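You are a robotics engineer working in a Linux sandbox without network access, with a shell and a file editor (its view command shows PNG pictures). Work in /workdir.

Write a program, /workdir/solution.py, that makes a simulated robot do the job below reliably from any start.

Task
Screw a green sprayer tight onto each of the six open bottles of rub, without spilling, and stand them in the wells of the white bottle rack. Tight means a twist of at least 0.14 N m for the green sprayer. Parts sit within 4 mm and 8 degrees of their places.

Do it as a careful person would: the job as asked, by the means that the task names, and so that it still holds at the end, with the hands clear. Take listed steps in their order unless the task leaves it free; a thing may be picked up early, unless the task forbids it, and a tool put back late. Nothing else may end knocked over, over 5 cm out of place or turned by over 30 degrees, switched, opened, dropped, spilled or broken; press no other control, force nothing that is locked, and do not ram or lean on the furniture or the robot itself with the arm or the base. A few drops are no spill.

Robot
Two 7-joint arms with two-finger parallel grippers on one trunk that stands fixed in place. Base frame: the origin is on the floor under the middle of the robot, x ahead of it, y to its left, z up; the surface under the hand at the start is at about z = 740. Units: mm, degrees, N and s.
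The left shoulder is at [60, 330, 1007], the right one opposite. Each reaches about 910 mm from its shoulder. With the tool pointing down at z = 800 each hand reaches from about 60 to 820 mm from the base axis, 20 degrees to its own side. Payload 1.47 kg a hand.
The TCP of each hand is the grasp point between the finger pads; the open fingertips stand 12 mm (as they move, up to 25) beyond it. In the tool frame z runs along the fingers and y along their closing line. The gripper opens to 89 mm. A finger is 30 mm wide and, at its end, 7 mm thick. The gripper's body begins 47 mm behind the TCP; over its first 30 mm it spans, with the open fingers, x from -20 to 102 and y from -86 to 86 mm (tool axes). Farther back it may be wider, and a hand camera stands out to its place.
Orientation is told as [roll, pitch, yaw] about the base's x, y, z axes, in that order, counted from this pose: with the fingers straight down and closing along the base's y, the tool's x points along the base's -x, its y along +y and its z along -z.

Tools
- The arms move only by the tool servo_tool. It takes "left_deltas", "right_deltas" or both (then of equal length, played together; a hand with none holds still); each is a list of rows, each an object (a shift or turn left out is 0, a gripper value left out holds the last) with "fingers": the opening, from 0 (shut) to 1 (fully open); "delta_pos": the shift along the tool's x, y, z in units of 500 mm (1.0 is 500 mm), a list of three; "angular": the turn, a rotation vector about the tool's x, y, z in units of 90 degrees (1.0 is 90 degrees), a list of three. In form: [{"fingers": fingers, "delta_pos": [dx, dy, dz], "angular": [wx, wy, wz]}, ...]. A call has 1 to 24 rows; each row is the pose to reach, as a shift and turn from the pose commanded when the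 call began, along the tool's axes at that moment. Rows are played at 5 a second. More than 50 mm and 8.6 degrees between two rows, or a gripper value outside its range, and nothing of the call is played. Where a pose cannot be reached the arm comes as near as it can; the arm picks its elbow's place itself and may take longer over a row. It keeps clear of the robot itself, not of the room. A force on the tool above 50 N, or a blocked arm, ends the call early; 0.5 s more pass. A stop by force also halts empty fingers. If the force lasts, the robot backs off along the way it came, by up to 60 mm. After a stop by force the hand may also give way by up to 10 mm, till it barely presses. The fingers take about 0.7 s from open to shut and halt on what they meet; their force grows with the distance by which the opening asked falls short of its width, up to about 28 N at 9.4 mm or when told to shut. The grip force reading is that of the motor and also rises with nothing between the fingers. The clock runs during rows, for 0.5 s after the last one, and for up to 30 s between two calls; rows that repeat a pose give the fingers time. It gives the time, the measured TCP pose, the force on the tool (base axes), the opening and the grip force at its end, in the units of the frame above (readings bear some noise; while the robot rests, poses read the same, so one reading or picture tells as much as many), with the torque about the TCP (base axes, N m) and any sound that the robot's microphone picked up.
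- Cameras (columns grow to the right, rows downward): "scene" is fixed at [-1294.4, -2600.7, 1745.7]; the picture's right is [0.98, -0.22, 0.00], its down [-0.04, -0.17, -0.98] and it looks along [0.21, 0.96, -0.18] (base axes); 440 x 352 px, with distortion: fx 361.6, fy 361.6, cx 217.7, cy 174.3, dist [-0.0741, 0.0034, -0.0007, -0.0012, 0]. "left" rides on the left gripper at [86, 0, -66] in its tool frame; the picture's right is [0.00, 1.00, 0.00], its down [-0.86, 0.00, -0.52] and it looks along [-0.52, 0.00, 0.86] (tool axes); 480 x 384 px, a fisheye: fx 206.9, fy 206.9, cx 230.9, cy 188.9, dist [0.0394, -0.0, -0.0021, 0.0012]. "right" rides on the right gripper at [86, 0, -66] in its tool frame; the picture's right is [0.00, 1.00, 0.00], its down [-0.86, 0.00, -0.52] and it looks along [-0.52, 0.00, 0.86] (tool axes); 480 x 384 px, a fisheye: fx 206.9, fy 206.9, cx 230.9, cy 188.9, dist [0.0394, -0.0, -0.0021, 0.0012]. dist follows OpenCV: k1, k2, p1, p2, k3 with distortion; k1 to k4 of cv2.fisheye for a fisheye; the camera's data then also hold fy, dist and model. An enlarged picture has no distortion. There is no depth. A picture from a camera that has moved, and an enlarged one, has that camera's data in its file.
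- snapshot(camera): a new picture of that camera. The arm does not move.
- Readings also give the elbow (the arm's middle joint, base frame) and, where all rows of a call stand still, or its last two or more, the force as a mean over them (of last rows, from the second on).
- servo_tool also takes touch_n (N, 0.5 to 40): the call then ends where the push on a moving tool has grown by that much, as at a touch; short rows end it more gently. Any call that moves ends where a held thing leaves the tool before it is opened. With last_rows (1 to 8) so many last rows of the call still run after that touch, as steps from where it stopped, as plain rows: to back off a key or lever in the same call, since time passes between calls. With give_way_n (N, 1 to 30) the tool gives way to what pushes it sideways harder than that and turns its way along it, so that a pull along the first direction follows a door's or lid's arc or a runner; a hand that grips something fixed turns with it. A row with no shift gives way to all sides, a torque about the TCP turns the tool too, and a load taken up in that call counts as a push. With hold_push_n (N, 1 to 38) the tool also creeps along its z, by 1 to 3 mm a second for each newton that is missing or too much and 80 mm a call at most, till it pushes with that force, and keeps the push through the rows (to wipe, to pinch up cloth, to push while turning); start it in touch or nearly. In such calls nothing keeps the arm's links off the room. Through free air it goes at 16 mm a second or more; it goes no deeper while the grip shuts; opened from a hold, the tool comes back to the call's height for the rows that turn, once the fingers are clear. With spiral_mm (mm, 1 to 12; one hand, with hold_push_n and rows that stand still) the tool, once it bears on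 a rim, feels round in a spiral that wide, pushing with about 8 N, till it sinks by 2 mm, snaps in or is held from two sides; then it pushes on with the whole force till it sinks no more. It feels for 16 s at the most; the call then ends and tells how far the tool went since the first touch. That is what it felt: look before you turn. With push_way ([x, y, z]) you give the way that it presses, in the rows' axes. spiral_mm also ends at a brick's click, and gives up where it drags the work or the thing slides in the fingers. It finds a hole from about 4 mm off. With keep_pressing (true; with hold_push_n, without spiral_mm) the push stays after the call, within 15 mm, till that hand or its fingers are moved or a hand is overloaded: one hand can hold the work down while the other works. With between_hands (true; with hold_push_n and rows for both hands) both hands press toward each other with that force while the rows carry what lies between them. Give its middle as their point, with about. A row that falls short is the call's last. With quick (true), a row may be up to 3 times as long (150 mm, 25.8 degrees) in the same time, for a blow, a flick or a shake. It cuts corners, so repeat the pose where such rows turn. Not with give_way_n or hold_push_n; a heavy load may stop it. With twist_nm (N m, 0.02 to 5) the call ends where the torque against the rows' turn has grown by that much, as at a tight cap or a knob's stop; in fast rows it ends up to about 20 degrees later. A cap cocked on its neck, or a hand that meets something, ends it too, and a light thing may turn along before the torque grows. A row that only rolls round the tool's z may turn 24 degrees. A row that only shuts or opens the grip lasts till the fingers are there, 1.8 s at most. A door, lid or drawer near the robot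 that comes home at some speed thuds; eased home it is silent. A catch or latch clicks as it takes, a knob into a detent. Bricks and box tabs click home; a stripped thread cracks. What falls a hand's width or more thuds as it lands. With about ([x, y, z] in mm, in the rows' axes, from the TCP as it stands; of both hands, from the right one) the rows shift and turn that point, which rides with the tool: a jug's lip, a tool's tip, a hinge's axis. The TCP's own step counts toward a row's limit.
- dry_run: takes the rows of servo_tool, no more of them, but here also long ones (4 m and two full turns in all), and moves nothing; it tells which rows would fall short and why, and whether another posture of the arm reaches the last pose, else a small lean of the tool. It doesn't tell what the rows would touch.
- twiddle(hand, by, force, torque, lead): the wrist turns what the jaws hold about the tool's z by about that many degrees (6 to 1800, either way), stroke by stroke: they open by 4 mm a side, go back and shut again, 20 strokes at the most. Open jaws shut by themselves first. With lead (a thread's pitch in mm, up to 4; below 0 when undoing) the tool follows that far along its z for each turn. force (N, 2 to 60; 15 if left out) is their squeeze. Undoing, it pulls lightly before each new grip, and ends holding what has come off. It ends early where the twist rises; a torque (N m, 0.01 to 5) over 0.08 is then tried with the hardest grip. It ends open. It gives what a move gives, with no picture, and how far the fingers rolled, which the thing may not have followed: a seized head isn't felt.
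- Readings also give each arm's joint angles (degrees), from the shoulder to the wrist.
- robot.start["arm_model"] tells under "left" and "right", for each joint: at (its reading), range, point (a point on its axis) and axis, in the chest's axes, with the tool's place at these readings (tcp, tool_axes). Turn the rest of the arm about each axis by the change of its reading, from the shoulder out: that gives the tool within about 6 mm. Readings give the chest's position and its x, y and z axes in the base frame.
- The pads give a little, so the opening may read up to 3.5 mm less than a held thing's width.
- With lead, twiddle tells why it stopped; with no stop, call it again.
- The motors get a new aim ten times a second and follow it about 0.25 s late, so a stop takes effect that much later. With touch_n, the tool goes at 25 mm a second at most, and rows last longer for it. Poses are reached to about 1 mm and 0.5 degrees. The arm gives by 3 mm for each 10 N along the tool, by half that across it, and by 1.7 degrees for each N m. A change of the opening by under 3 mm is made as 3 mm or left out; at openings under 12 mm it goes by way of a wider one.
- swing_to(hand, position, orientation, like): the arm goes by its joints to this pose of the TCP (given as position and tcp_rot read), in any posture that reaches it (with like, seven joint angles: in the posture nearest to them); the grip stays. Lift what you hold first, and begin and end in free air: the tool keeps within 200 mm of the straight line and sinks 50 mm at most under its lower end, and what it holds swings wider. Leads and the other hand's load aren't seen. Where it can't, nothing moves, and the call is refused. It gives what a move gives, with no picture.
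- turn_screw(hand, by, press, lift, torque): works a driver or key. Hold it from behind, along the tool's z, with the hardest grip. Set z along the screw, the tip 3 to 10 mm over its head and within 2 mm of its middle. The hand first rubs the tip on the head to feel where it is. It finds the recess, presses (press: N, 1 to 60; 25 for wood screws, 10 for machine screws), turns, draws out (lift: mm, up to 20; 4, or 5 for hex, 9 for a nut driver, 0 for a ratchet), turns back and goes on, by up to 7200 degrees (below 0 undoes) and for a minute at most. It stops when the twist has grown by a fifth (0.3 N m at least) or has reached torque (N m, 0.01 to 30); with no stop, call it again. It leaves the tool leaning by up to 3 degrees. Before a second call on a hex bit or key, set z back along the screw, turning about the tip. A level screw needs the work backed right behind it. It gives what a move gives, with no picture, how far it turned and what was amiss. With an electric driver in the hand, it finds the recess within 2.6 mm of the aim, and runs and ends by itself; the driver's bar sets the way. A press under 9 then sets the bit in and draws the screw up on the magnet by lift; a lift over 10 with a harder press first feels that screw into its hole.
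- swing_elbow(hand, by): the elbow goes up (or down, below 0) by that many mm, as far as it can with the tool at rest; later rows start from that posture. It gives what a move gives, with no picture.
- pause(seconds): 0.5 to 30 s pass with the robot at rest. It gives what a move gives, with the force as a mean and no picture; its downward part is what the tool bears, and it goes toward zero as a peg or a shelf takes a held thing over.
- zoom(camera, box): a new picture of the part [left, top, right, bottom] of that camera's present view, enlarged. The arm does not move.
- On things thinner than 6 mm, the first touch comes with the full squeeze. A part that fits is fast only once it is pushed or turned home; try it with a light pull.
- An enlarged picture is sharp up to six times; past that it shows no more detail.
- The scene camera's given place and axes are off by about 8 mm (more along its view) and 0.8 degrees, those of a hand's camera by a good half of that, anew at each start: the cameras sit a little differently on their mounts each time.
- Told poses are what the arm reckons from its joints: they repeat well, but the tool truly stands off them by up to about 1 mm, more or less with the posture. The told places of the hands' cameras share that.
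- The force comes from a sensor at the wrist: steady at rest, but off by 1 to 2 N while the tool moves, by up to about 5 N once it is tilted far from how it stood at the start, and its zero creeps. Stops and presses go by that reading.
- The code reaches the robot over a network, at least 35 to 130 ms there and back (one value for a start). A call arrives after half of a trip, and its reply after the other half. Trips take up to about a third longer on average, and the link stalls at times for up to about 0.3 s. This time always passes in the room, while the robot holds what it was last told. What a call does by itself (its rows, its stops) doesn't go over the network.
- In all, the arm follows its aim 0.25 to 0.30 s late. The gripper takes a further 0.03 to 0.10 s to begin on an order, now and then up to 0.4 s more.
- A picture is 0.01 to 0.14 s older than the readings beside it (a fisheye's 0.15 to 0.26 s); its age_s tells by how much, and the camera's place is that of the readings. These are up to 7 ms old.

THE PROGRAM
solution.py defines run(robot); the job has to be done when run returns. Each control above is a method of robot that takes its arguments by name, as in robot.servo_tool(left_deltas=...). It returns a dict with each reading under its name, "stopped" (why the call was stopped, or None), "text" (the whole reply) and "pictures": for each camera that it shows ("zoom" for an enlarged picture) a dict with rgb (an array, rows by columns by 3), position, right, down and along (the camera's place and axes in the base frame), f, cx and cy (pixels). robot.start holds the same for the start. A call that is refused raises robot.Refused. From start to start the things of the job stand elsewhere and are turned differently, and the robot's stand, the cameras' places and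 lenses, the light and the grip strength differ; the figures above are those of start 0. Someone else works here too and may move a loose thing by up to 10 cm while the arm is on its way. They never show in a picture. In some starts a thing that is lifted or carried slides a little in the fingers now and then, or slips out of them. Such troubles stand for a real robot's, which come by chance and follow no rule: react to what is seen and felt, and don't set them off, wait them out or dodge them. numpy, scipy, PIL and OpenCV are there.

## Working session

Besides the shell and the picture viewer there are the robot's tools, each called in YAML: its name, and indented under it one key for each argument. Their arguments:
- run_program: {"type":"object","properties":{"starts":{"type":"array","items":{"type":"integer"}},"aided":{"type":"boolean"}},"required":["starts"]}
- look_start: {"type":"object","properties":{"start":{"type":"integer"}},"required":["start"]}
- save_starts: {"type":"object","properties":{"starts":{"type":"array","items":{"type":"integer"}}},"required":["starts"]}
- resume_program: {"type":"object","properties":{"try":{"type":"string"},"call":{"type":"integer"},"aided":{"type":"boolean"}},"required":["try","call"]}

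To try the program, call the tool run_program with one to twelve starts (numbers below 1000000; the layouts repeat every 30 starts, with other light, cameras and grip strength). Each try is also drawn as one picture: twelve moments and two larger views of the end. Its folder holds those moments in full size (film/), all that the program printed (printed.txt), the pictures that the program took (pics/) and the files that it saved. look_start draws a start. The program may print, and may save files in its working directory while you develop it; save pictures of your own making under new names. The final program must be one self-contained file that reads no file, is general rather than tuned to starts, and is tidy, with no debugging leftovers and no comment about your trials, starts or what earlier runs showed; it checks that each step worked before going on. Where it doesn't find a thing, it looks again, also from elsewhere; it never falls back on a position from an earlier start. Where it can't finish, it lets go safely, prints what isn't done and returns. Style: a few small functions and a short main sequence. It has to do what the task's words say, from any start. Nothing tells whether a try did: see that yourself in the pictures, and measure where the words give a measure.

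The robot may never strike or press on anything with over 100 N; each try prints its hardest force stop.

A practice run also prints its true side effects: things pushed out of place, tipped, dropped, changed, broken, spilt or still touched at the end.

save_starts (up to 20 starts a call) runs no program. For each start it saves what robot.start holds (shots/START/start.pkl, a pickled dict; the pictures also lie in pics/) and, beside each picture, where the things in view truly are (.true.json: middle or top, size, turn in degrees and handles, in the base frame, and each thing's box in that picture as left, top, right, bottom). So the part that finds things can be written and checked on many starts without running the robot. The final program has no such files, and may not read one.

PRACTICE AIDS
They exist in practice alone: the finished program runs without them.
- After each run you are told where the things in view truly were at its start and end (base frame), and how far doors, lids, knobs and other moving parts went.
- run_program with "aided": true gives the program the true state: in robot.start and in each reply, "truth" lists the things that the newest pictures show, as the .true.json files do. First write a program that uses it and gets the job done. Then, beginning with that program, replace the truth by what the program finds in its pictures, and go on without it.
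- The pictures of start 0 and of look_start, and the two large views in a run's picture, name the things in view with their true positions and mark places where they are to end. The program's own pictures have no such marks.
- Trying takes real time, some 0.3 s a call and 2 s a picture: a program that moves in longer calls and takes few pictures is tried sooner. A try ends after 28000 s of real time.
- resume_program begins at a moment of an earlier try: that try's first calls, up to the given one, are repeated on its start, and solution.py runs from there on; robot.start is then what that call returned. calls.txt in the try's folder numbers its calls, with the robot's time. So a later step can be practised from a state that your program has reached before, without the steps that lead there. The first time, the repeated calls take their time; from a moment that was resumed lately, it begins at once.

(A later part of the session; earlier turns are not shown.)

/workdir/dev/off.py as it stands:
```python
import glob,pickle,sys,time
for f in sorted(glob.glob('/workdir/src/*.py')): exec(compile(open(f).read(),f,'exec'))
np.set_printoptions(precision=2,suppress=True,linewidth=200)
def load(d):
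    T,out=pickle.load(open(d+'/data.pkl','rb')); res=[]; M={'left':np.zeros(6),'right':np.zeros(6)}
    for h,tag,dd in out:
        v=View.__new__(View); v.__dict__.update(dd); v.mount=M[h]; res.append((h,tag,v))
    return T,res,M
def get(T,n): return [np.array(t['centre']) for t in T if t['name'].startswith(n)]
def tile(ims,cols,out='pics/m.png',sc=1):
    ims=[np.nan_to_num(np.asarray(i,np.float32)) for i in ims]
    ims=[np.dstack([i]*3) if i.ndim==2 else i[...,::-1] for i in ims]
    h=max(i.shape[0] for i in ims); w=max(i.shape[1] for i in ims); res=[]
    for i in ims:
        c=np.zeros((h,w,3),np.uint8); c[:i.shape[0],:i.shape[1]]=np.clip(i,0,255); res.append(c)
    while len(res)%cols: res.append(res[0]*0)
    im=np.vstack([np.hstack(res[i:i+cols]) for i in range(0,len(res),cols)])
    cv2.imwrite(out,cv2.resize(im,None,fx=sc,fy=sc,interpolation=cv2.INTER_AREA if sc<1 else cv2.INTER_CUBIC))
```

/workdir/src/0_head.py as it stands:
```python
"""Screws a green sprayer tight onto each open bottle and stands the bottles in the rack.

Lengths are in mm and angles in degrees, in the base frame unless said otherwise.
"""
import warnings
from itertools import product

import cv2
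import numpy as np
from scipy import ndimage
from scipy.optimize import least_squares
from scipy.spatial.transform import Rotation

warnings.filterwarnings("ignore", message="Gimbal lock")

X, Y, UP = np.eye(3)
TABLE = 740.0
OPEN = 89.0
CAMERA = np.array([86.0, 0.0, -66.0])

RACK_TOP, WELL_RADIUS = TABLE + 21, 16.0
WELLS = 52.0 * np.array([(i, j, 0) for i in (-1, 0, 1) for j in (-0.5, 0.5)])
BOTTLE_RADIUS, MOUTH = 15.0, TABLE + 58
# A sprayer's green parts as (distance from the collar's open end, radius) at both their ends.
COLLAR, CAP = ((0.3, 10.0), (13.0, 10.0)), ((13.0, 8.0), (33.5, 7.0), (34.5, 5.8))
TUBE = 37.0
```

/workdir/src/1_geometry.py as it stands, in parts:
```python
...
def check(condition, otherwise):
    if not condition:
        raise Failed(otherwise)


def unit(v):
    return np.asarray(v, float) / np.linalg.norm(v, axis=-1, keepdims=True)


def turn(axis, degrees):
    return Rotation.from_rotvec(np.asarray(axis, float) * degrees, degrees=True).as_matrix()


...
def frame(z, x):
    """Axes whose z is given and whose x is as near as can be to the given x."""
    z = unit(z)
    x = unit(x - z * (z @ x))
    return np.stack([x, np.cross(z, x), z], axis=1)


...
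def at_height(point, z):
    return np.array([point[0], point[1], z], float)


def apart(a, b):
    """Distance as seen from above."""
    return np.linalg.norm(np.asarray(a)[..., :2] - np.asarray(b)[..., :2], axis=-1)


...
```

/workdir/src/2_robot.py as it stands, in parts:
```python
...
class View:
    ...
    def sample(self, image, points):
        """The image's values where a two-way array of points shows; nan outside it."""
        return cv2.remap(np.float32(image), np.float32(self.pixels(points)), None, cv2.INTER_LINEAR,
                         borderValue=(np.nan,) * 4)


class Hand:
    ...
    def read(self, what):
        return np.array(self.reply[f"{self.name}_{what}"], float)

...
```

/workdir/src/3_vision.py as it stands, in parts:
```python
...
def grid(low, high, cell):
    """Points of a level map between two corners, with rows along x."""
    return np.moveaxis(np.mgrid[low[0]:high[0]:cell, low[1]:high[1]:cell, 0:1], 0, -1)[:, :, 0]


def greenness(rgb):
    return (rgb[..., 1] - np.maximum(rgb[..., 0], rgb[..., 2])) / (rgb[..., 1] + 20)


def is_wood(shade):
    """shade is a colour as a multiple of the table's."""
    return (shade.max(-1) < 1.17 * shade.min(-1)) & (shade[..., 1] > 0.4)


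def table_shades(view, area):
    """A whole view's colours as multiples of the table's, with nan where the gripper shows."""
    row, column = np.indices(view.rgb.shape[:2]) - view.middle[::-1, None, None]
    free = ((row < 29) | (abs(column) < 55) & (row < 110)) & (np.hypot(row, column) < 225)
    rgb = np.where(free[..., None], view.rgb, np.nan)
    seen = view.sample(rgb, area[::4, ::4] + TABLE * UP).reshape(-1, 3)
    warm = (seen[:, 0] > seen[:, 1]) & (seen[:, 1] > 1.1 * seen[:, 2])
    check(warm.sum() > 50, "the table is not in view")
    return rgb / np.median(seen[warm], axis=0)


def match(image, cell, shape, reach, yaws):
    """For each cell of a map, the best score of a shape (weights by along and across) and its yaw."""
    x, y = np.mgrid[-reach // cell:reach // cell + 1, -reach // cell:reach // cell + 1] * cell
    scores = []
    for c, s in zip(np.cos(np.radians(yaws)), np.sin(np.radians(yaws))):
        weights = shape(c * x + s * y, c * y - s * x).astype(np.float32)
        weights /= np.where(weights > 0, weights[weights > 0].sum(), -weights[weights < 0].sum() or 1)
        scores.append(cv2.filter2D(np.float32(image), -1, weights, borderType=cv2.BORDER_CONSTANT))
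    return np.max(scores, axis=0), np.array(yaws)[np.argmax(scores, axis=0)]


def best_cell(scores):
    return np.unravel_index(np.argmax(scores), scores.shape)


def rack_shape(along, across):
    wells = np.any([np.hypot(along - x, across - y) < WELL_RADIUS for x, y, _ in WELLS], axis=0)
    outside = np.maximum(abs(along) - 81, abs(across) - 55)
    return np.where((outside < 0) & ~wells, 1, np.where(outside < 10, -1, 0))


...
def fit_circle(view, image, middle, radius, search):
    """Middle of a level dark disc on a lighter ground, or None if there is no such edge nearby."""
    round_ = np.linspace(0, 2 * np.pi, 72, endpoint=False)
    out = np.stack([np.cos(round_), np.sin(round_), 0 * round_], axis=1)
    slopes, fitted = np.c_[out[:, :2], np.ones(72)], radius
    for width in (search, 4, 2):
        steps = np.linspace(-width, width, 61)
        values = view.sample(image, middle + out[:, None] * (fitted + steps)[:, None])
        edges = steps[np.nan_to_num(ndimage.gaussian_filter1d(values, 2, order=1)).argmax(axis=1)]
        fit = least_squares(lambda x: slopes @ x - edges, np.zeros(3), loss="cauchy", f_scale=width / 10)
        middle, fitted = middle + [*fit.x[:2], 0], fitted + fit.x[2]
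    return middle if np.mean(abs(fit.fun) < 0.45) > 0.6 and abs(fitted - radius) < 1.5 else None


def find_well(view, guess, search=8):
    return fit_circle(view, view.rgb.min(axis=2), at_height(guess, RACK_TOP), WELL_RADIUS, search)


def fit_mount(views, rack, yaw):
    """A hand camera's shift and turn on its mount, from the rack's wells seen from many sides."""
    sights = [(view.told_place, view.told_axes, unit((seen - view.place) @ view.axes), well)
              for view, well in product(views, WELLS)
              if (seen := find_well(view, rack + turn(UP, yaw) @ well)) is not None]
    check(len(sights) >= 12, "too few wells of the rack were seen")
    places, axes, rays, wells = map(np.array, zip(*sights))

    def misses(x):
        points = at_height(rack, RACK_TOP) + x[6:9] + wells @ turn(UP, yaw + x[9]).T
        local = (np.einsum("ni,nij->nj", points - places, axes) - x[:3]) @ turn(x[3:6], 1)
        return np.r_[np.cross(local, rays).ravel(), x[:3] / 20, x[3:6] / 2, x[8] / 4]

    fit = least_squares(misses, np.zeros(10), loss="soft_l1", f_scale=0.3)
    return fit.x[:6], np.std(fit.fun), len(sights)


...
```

```bash
cd /workdir && python3 - <<'E'
s=open('src/3_vision.py').read()
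s=s[:s.index('def fit_mount')]
a=s.index('def table_shades'); b=s.index('def match')
s=s[:a]+'''def is_dark(shade):
    """Dark and not brown, as the rub in a bottle's shoulder is."""
    return ((shade * (1, 0.86, 0.67)).max(-1) < 0.6) & (shade[..., 2] > 1.05 * shade[..., 0])


def table_shades(view):
    """A view's colours as multiples of the table's, with nan where the gripper shows."""
    rgb = cv2.GaussianBlur(view.rgb, (0, 0), 0.5 if view.bend is not None else 1.2)
    if view.bend is not None:
        row, column = np.indices(rgb.shape[:2]) - view.middle[::-1, None, None]
        rgb[(row > 29) | (np.hypot(row, column) > 225)] = np.nan
    seen = view.sample(rgb, AREA[::3, ::3] + TABLE * UP).reshape(-1, 3)
    warm = (seen[:, 0] > seen[:, 1]) & (seen[:, 1] > 1.1 * seen[:, 2])
    check(warm.sum() > 20, "the table is not in view")
    return rgb / np.median(seen[warm], axis=0)


'''+s[b:]
s=s.replace('''def greenness(rgb):
    return (rgb[..., 1] - np.maximum(rgb[..., 0], rgb[..., 2])) / (rgb[..., 1] + 20)
''','''AREA = grid((180, -460), (880, 620), 2.0)


def is_green(rgb):
    return rgb[..., 1] - np.maximum(rgb[..., 0], rgb[..., 2]) > 0.2 * (rgb[..., 1] + 20)
''')
s=s.replace('''def rack_shape(''','''def peaks(scores, least, spacing):
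    """The cells of the work area's map that score best in their neighbourhood, best first."""
    scores, found = scores.copy(), []
    while scores.max() > least:
        found.append(best_cell(scores))
        scores[apart(AREA, AREA[found[-1]]) < spacing] = 0
    return found


def disc_shape(radius, gap):
    def shape(along, across):
        out = np.hypot(along, across) - radius
        return np.where(out < 0, 1, np.where((out > gap) & (out < gap + 6), -1, 0))
    return shape


def rack_shape(''')
s+='''def find_bottle(view, guess):
    """The middle of an open bottle's dark shoulder, seen from straight above."""
    near = grid(guess - 30, guess + 30, 1.0) + (guess[2] + SHOULDER) * UP
    bright = view.rgb.max(axis=2)
    scores, _ = match(np.nan_to_num(-view.sample(bright, near)), 1, disc_shape(14, 2), 22, [0])
    cell = best_cell(np.where(apart(near, guess) < 10, scores, -np.inf))
    middle = fit_circle(view, bright, near[cell], BOTTLE_RADIUS, 6)
    check(middle is not None, "the bottle is not where it was seen")
    check(not is_green(view.sample(view.rgb, middle[None, None])).any(), "the bottle is not open")
    return at_height(middle, guess[2])


def fit_mount(views, rack, yaw):
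    """A hand camera's shift and turn on its mount, from the rack's wells seen from many sides."""
    sights = [(view.told_place, view.told_axes, unit((seen - view.place) @ view.axes), well)
              for view, well in product(views, WELLS)
              if (seen := find_well(view, rack + turn(UP, yaw) @ well)) is not None]
    check(len(sights) >= 12, "too few wells of the rack were seen")
    places, axes, rays, wells = map(np.array, zip(*sights))

    def misses(x):
        points = at_height(rack, RACK_TOP) + x[6:9] + wells @ turn(UP, yaw + x[9]).T
        local = (np.einsum("ni,nij->nj", points - places, axes) - x[:3]) @ turn(x[3:6], 1)
        return np.r_[np.cross(local, rays).ravel(), x[:3] / 20, x[3:6] / 2, x[8] / 4]

    fit = least_squares(misses, np.zeros(10), loss="soft_l1", f_scale=0.3)
    return fit.x[:6], len(sights) >= 32 and np.std(fit.fun) < 0.35


def green_outline(view, near):
    """Edge pixels of the green things around a point, which of them border on black, and mm a pixel."""
    green = is_green(cv2.GaussianBlur(view.rgb, (0, 0), 1))
    pixels = np.argwhere(green & ~ndimage.binary_erosion(green, border_value=1))[:, ::-1]
    scale = np.linalg.norm(near - view.place) / view.focus[0]
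    pixels = pixels[np.linalg.norm(pixels - view.pixels(near), axis=1) * scale < 32]
    pixels = pixels[::len(pixels) // 400 + 1]
    black = ndimage.binary_dilation(view.rgb.max(axis=2) < 55, iterations=5)
    return pixels, black[pixels[:, 1], pixels[:, 0]], scale


def outside_sprayer(view, pixels, end, axes):
    """How many pixels each pixel lies outside a sprayer's outline; below 0 inside it."""
    ring = CIRCLE[::3] @ axes.T
    distances = []
    for part in (COLLAR, CAP):
        corners = view.pixels(np.vstack([end + up * axes[:, 2] + radius * ring for up, radius in part]))
        hull = corners[cv2.convexHull(np.float32(corners), returnPoints=False).ravel()]
        normals = unit((np.roll(hull, -1, axis=0) - hull) @ [[0, -1], [1, 0]])
        distances.append(np.max(pixels @ normals.T - np.sum(hull * normals, axis=1), axis=1))
    return np.minimum(*distances)


def fit_sprayer(views, end, axes, slack):
    """A sprayer's open end and the way to its cap, from a guess whose z axis points to the cap.

    slack tells how far off the guess may be: along its x, y and z, and about its x and y.
    """
    outlines = [(view, *green_outline(view, end + 15 * axes[:, 2])) for view in views]
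    check(all(len(pixels) > 40 for _, pixels, _, _ in outlines), "the sprayer is not in view")

    def placed(x):
        return end + axes @ x[:3], axes @ turn([*x[3:5], 0], 1)

    def misses(x, view, pixels, hidden, scale):
        off = outside_sprayer(view, pixels, *placed(x)) * scale + x[5]
        return np.where(hidden, np.maximum(off, 0), off)

    def cost(x, width):
        off = np.concatenate([misses(x, *outline) for outline in outlines]) / width
        return np.r_[np.sign(off) * np.sqrt(np.log1p(off ** 2)), 2 * x / [*slack, 0.15]]

    x = np.zeros(6)
    for width in (4, 1.5, 0.5):
        x = least_squares(cost, x, x_scale=[1, 1, 1, 3, 3, 0.2], max_nfev=25, args=(width,)).x
    for outline in outlines:
        off = misses(x, *outline)
        check(np.mean(abs(off[off < 3]) < 0.8) > 0.6 and np.sum(off < 3) > 40, "the sprayer's outline doesn't fit")
    return placed(x)[0], placed(x)[1][:, 2]


def find_lying_sprayer(view, guess):
    """The open end and axis of the sprayer whose green part lies near a point, seen from above."""
    near = grid(guess - 45, guess + 45, 0.5) + guess[2] * UP
    scores, yaws = match(is_green(view.sample(view.rgb, near)), 0.5, sprayer_shape, 24, range(0, 360, 10))
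    cell = best_cell(scores - apart(near, guess) / 50)
    check(scores[cell] > 0.5, "the sprayer is not where it was seen")
    axis = turn(UP, yaws[cell]) @ turn(Y, 7) @ X
    return fit_sprayer([view], near[cell] - 17.3 * axis, frame(axis, UP), (1, 5, 5, 10, 1))


class Scene:
    """What stands where on the table, by the votes of several whole views."""

    def __init__(self, views):
        self.views, shades = views, np.array([table_shades(view) for view in views])
        self.blind, green = np.isnan(shades[..., 0]), is_green(np.array([view.rgb for view in views]))
        wood = self.vote(is_wood(shades), TABLE)
        parts, _ = ndimage.label(ndimage.binary_opening(wood > 0.5, iterations=3))
        board = np.uint8(parts == np.argmax(np.bincount(parts[parts > 0])))
        table = cv2.fillConvexPoly(0 * board, cv2.convexHull(cv2.findNonZero(board)), 1) > 0
        self.room = 2 * ndimage.distance_transform_edt(board)

        white = np.clip((np.minimum(shades[..., 2], 1.3 * shades.min(-1)) - 1.1) / 0.4, 0, 1)
        scores, yaws = match(self.vote(white, RACK_TOP), 2, rack_shape, 112, range(0, 180, 3))
        cell = best_cell(scores * table)
        check(scores[cell] > 0.3, "the rack is not in view")
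        self.rack, self.rack_yaw = AREA[cell] + RACK_TOP * UP, yaws[cell]
        self.wells = self.rack + WELLS @ turn(UP, self.rack_yaw).T

        paper = self.vote((shades[..., 2] > 1.1 * shades[..., 0]) & (shades[..., 2] > 0.8), TABLE)
        scores, yaws = match(paper - wood, 2, leaflet_shape, 240, range(-30, 31))
        cell = best_cell(scores * (AREA[..., 0] > 450))
        self.leaflet = (AREA[cell], turn(UP, yaws[cell])) if scores[cell] > 1 else None
        table &= self.leaflet_heights(AREA) <= TABLE

        scores, _ = match(self.vote(is_dark(shades), TABLE + 2 + SHOULDER), 2, disc_shape(13, 6), 26, [0])
        self.bottles = [AREA[cell] + TRAY_FLOOR * UP for cell in peaks(scores * table, 0.4, 28)]

        levels = TABLE + np.arange(11, 80, 10)
        blobs = np.array([ndimage.uniform_filter(self.vote(green, z), 7) for z in levels]) * table
        self.upright = [AREA[cell] + SEATED * UP for cell in peaks(blobs[[4, 6]].min(axis=0), 0.5, 28)]
        for point in self.upright:
            blobs[:, apart(AREA, point) < 24] = 0
        self.bottles = [b for b in self.bottles if all(apart(b, point) > 20 for point in self.upright)]
        scores, yaws = match(blobs.max(axis=0), 2, disc_shape(10, 30), 10, [0])
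        self.lying = [AREA[cell] + levels[np.argmax(blobs[:, cell[0], cell[1]] - levels / 200)] * UP
                      for cell in peaks(scores, 0.4, 22)]

    def vote(self, masks, z):
        """The share of the views in which each cell of the work area, at a height, shows in the masks."""
        seen = np.array([view.sample(np.where(blind, np.nan, mask), AREA + z * UP)
                         for view, blind, mask in zip(self.views, self.blind, masks)])
        return np.nansum(seen, axis=0) / np.maximum(np.isfinite(seen).sum(axis=0), 2)

    def leaflet_heights(self, points):
        """How high the leaflet, which leans away from its foot, stands over the points."""
        if self.leaflet is None:
            return np.full(points.shape[:-1], TABLE)
        behind, aside, _ = np.moveaxis((points - self.leaflet[0]) @ self.leaflet[1], -1, 0)
        return TABLE + np.clip(2.1 * behind, 0, 270) * (abs(aside) < 230)

    def free_spot(self, low, high):
        """The point of the table, between two corners, that has the most room around it."""
        inside = np.all((AREA[..., :2] >= low) & (AREA[..., :2] <= high), axis=-1)
        central = -apart(AREA, np.add(low, high) / 2) / 10
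        return AREA[best_cell(np.where(inside, self.room + central, -np.inf))] + TABLE * UP

    def heights(self, view, near, end, axis):
        """How high things stand on a fine map around a sprayer, itself left out, from a view above it."""
        shade, top = table_shades(view), self.leaflet_heights(near)
        pink = shade[..., 0] > 1.2 * shade[..., 1]
        blue = shade[..., 2] > 2 * shade[..., 0]
        along = np.clip((near - end) @ at_height(axis, 0) / (axis[:2] @ axis[:2]), -TUBE - 2, 30)
        own = apart(near, end + along[..., None] * axis) < np.where(along > -4, 12.5, 5)
        for mask, height in ((pink & (shade[..., 2] > 1.1 * shade[..., 1]), 48), (blue, 14),
                             (~is_wood(shade) & ~blue & (shade[..., 1] > 0.4), 21)):
            there = view.sample(mask, near + (TABLE + height) * UP) > 0.5
            top = np.maximum(top, TABLE + height * (there & ~own))
        for points, height in ((self.bottles, 60), (self.upright, 82)):
            for point in points:
                top = np.maximum(top, TABLE + height * (apart(near, point) < BOTTLE_RADIUS + 4))
        return top


'''
s=s.replace('''    round_ = np.linspace(0, 2 * np.pi, 72, endpoint=False)
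    out = np.stack([np.cos(round_), np.sin(round_), 0 * round_], axis=1)
    slopes, fitted = np.c_[out[:, :2], np.ones(72)], radius''','''    slopes, fitted = CIRCLE + UP, radius''').replace('middle + out[:, None]','middle + CIRCLE[:, None]')
open('src/3_vision.py','w').write(s)
s=open('src/0_head.py').read()
s=s[:s.index('X, Y, UP')]+'''X, Y, UP = np.eye(3)
CIRCLE = np.array([(np.cos(a), np.sin(a), 0) for a in np.radians(range(0, 360, 5))])

TABLE = 740.0
CRUISE = TABLE + 235
OPEN = 89.0
CAMERA = np.array([86.0, 0.0, -66.0])

RACK_TOP, WELL_RADIUS = TABLE + 21, 16.0
WELLS = 52.0 * np.array([(i, j, 0) for i in (-1, 0, 1) for j in (-0.5, 0.5)])
TRAY_FLOOR = TABLE + 4
# A bottle's radius, and heights over its foot: its shoulder, its mouth, a screwed-on sprayer's open end.
BOTTLE_RADIUS, SHOULDER, MOUTH, SEAT = 15.0, 35.0, 54.0, 41.0
SEATED = TRAY_FLOOR + SEAT
# A sprayer's green parts as (distance from its open end, radius), and how far its tube stands out.
COLLAR, CAP = ((0.3, 10.0), (13.0, 10.0)), ((13.0, 8.0), (33.5, 7.0), (34.5, 5.8))
TUBE = 37.0
# How far over a sprayer's open end the TCP is when the fingers hold its cap or its collar from above.
BY_CAP, BY_COLLAR = 42.0, 27.0


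'''
open('src/0_head.py','w').write(s)
E
cat > t3.py <<'E'
exec(open('dev/off.py').read())
warnings.simplefilter('ignore')
MM=pickle.load(open('dev/mounts.pkl','rb')); ims=[]; i2=[]
for d in MM:
    T,V,M=load('runs/'+d)
    for h in M: M[h][:]=MM[d][h]
    t0=time.time(); sc=Scene([v for h,t,v in V if t=='survey'])
    print(d,round(time.time()-t0,1),sc.rack,sc.rack_yaw,sc.leaflet[0],[round(min(apart(get(T,'open'),b))) for b in sc.bottles],sc.upright,[(round(min(apart(get(T,'green'),b))),int(b[2])) for b in sc.lying],sc.free_spot((340,-20),(500,200)))
    for h,t,v in V:
        if t=='bot':
            s=min(sc.bottles,key=lambda s:apart(s,v.place)); print('   ',(find_bottle(v,s)-min(get(T,'open'),key=lambda s:apart(s,v.place)))[:2],end='')
        if t=='spr':
            s=min(sc.lying,key=lambda s:apart(s,v.place)); e,a=find_lying_sprayer(v,s)
            near=grid(e-60,e+60,1.); H=sc.heights(v,near,e,a); im=np.nan_to_num(v.sample(v.rgb,near+750*UP))
            ims.append(np.hstack([im,np.dstack([(H-740)*5]*3)]))
    print()
tile(ims,6)
E
python3 t3.py
```

```text
014_start1 2.2 [474.  54. 761.] 0 [770. -44.   0.] [1, 2, 1, 3, 2, 2] [] [(14, 751), (14, 751), (16, 751), (14, 751), (16, 751), (14, 751), (36, 751), (22, 761)] [420. 200. 740.]
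    [-0.23 -0.84]
014_start4 2.1 [516.  54. 761.] 87 [690.  26.   0.] [3, 1, 2, 2, 2, 1] [] [(15, 751), (15, 751), (14, 751), (12, 751), (13, 751), (15, 751), (34, 751), (35, 751), (33, 791), (36, 751), (19, 771), (12, 751), (7, 761)] [340. 174. 740.]
    [-1.3  -0.06]    [-1.04  0.41]    [-0.98  0.24]
015_start7 2.1 [486.  10. 761.] 93 [584. -14.   0.] [1, 1, 1, 2, 2, 1] [] [(14, 751), (13, 751), (16, 751), (14, 751), (15, 751), (16, 751), (35, 761), (36, 751)] [340. 130. 740.]
    [-1.13 -1.45]    [-0.05 -0.95]    [-0.03 -1.16]
015_start18 2.1 [436. -60. 761.] 84 [684. -72.   0.] [2, 2, 1, 4, 4, 3] [] [(13, 751), (13, 751), (16, 751), (14, 751), (17, 751), (15, 751), (37, 751), (24, 781), (36, 751), (36, 751), (37, 761)] [340. 200. 740.]
    [-0.26 -0.9 ]    [ 0.56 -0.52]    [-0.35 -0.04]Traceback (most recent call last):
  File "/workdir/t3.py", line 8, in <module>
    print(d,round(time.time()-t0,1),sc.rack,sc.rack_yaw,sc.leaflet[0],[round(min(apart(get(T,'open'),b))) for b in sc.bottles],sc.upright,[(round(min(apart(get(T,'green'),b))),int(b[2])) for b in sc.lying],sc.free_spot((340,-20),(500,200)))
                                                        ~~~~~~~~~~^^^
TypeError: 'NoneType' object is not subscriptable
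```

View /workdir/pics/m.png

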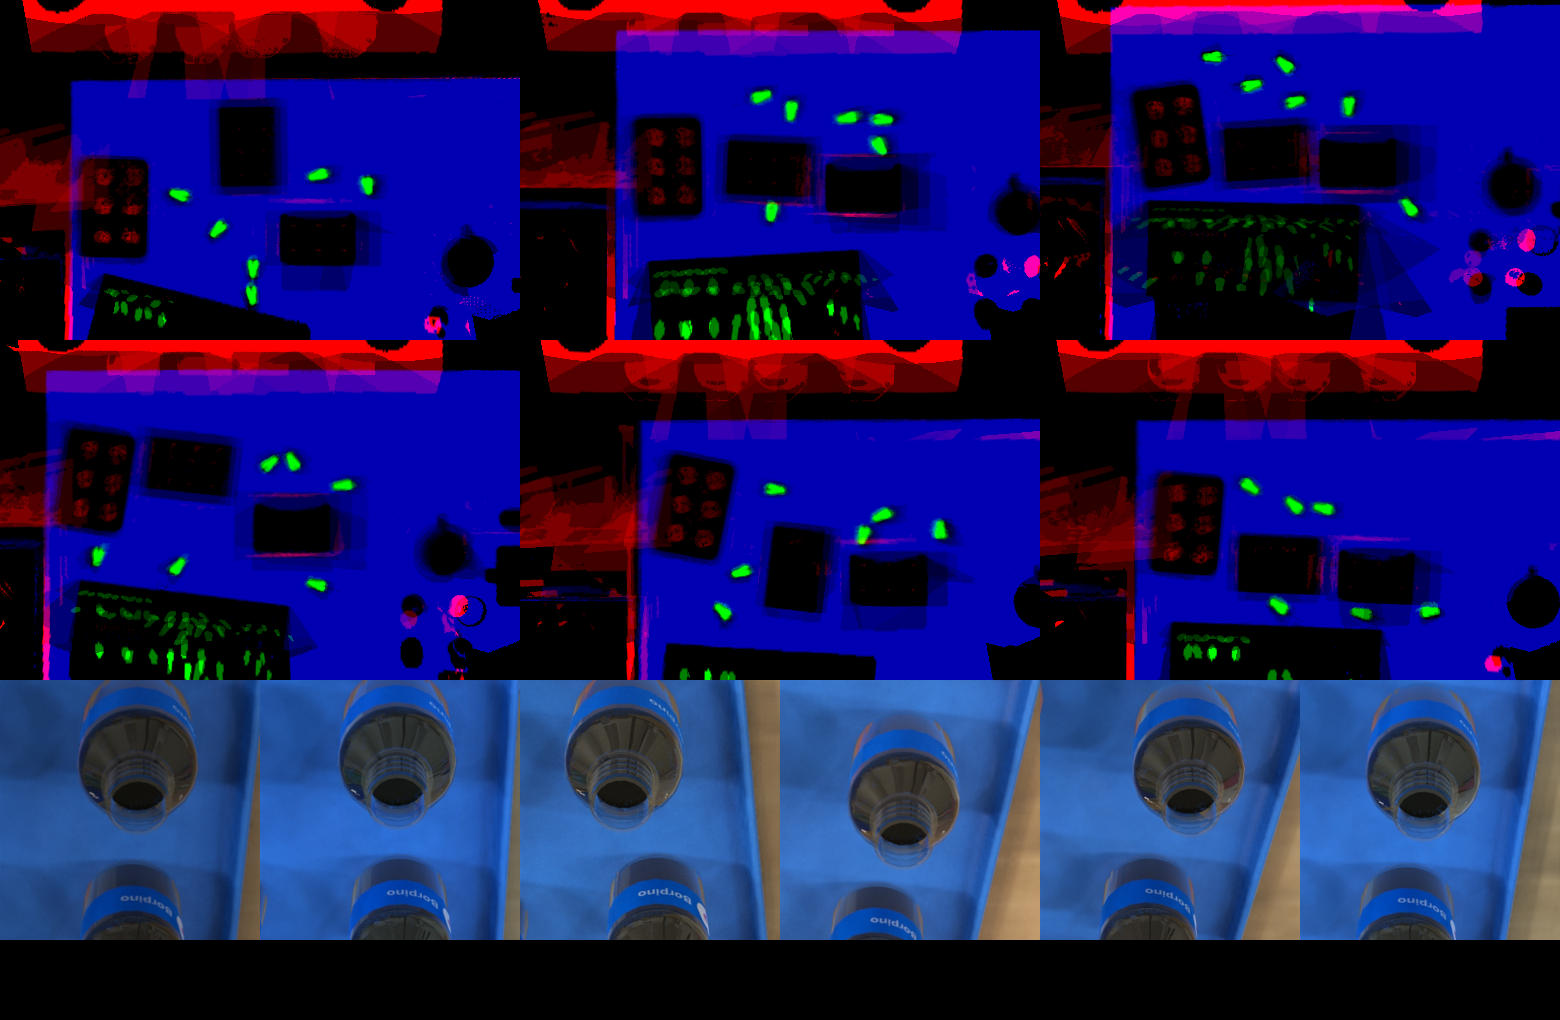

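```bash
cd /workdir && python3 - <<'E'
s=open('src/3_vision.py').read()
s=s.replace("rgb[(row > 29) | (np.hypot(row, column) > 225)] = np.nan","rgb[(row > np.where(abs(column) < 55, 110, 29)) | (np.hypot(row, column) > 225)] = np.nan")
s=s.replace('''    scores, found = scores.copy(), []
''','''    scores, found = scores * (scores == ndimage.maximum_filter(scores, 7)), []
''')
s=s.replace('''        scores, yaws = match(blobs.max(axis=0), 2, disc_shape(10, 30), 10, [0])
''','''        scores = ndimage.gaussian_filter(blobs.max(axis=0), 2)
''')
open('src/3_vision.py','w').write(s)
E
python3 t3.py
```

```text
014_start1 2.2 [474.  54. 761.] 0 [776. -28.   0.] [1, 1, 1, 2, 3, 2] [] [(14, 751), (12, 751), (14, 751), (16, 751), (14, 751), (14, 751)] [422. 200. 740.]
    [-0.23 -0.84]
014_start4 2.1 [516.  54. 761.] 87 [690.  26.   0.] [1, 3, 2, 2, 2, 1] [] [(15, 751), (12, 751), (15, 751), (12, 751), (13, 751), (15, 751), (33, 791)] [340. 174. 740.]
    [-1.3  -0.06]    [-1.04  0.41]    [-0.98  0.24]
015_start7 2.1 [486.  10. 761.] 93 [584. -14.   0.] [1, 1, 1, 2, 0, 1, 295, 486, 413, 365, 200, 206, 230, 197, 263] [] [(12, 751), (16, 751), (13, 751), (14, 751), (15, 751), (14, 751)] [340. 130. 740.]
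    [-1.13 -1.45]    [-0.05 -0.95]    [-0.03 -1.16]
015_start18 2.1 [436. -60. 761.] 84 [684. -72.   0.] [2, 2, 1, 2, 4, 3] [] [(13, 751), (13, 751), (13, 751), (15, 751), (12, 751), (14, 751)] [340. 200. 740.]
    [-0.26 -0.9 ]    [ 0.56 -0.52]    [-0.35 -0.04]
015_start23 2.1 [634. 112. 761.] 174 [798.  60.   0.] [0, 1, 1, 1, 0, 1] [] [(14, 751), (15, 751), (13, 751), (15, 751), (15, 751), (15, 751), (52, 801)] [446. 196. 740.]
    [ 0.76 -0.43]    [ 1.02 -0.46]    [0.8 0. ]
015_start25 2.2 [626.  38. 761.] 87 [750.  32.   0.] [1, 1, 4, 2, 2, 3, 729] [] [(14, 751), (13, 751), (11, 751), (14, 751), (13, 751), (123, 751)] [432. 200. 740.]
    [ 1.01 -0.13]    [0.73 0.03]    [ 0.52 -0.24]
```

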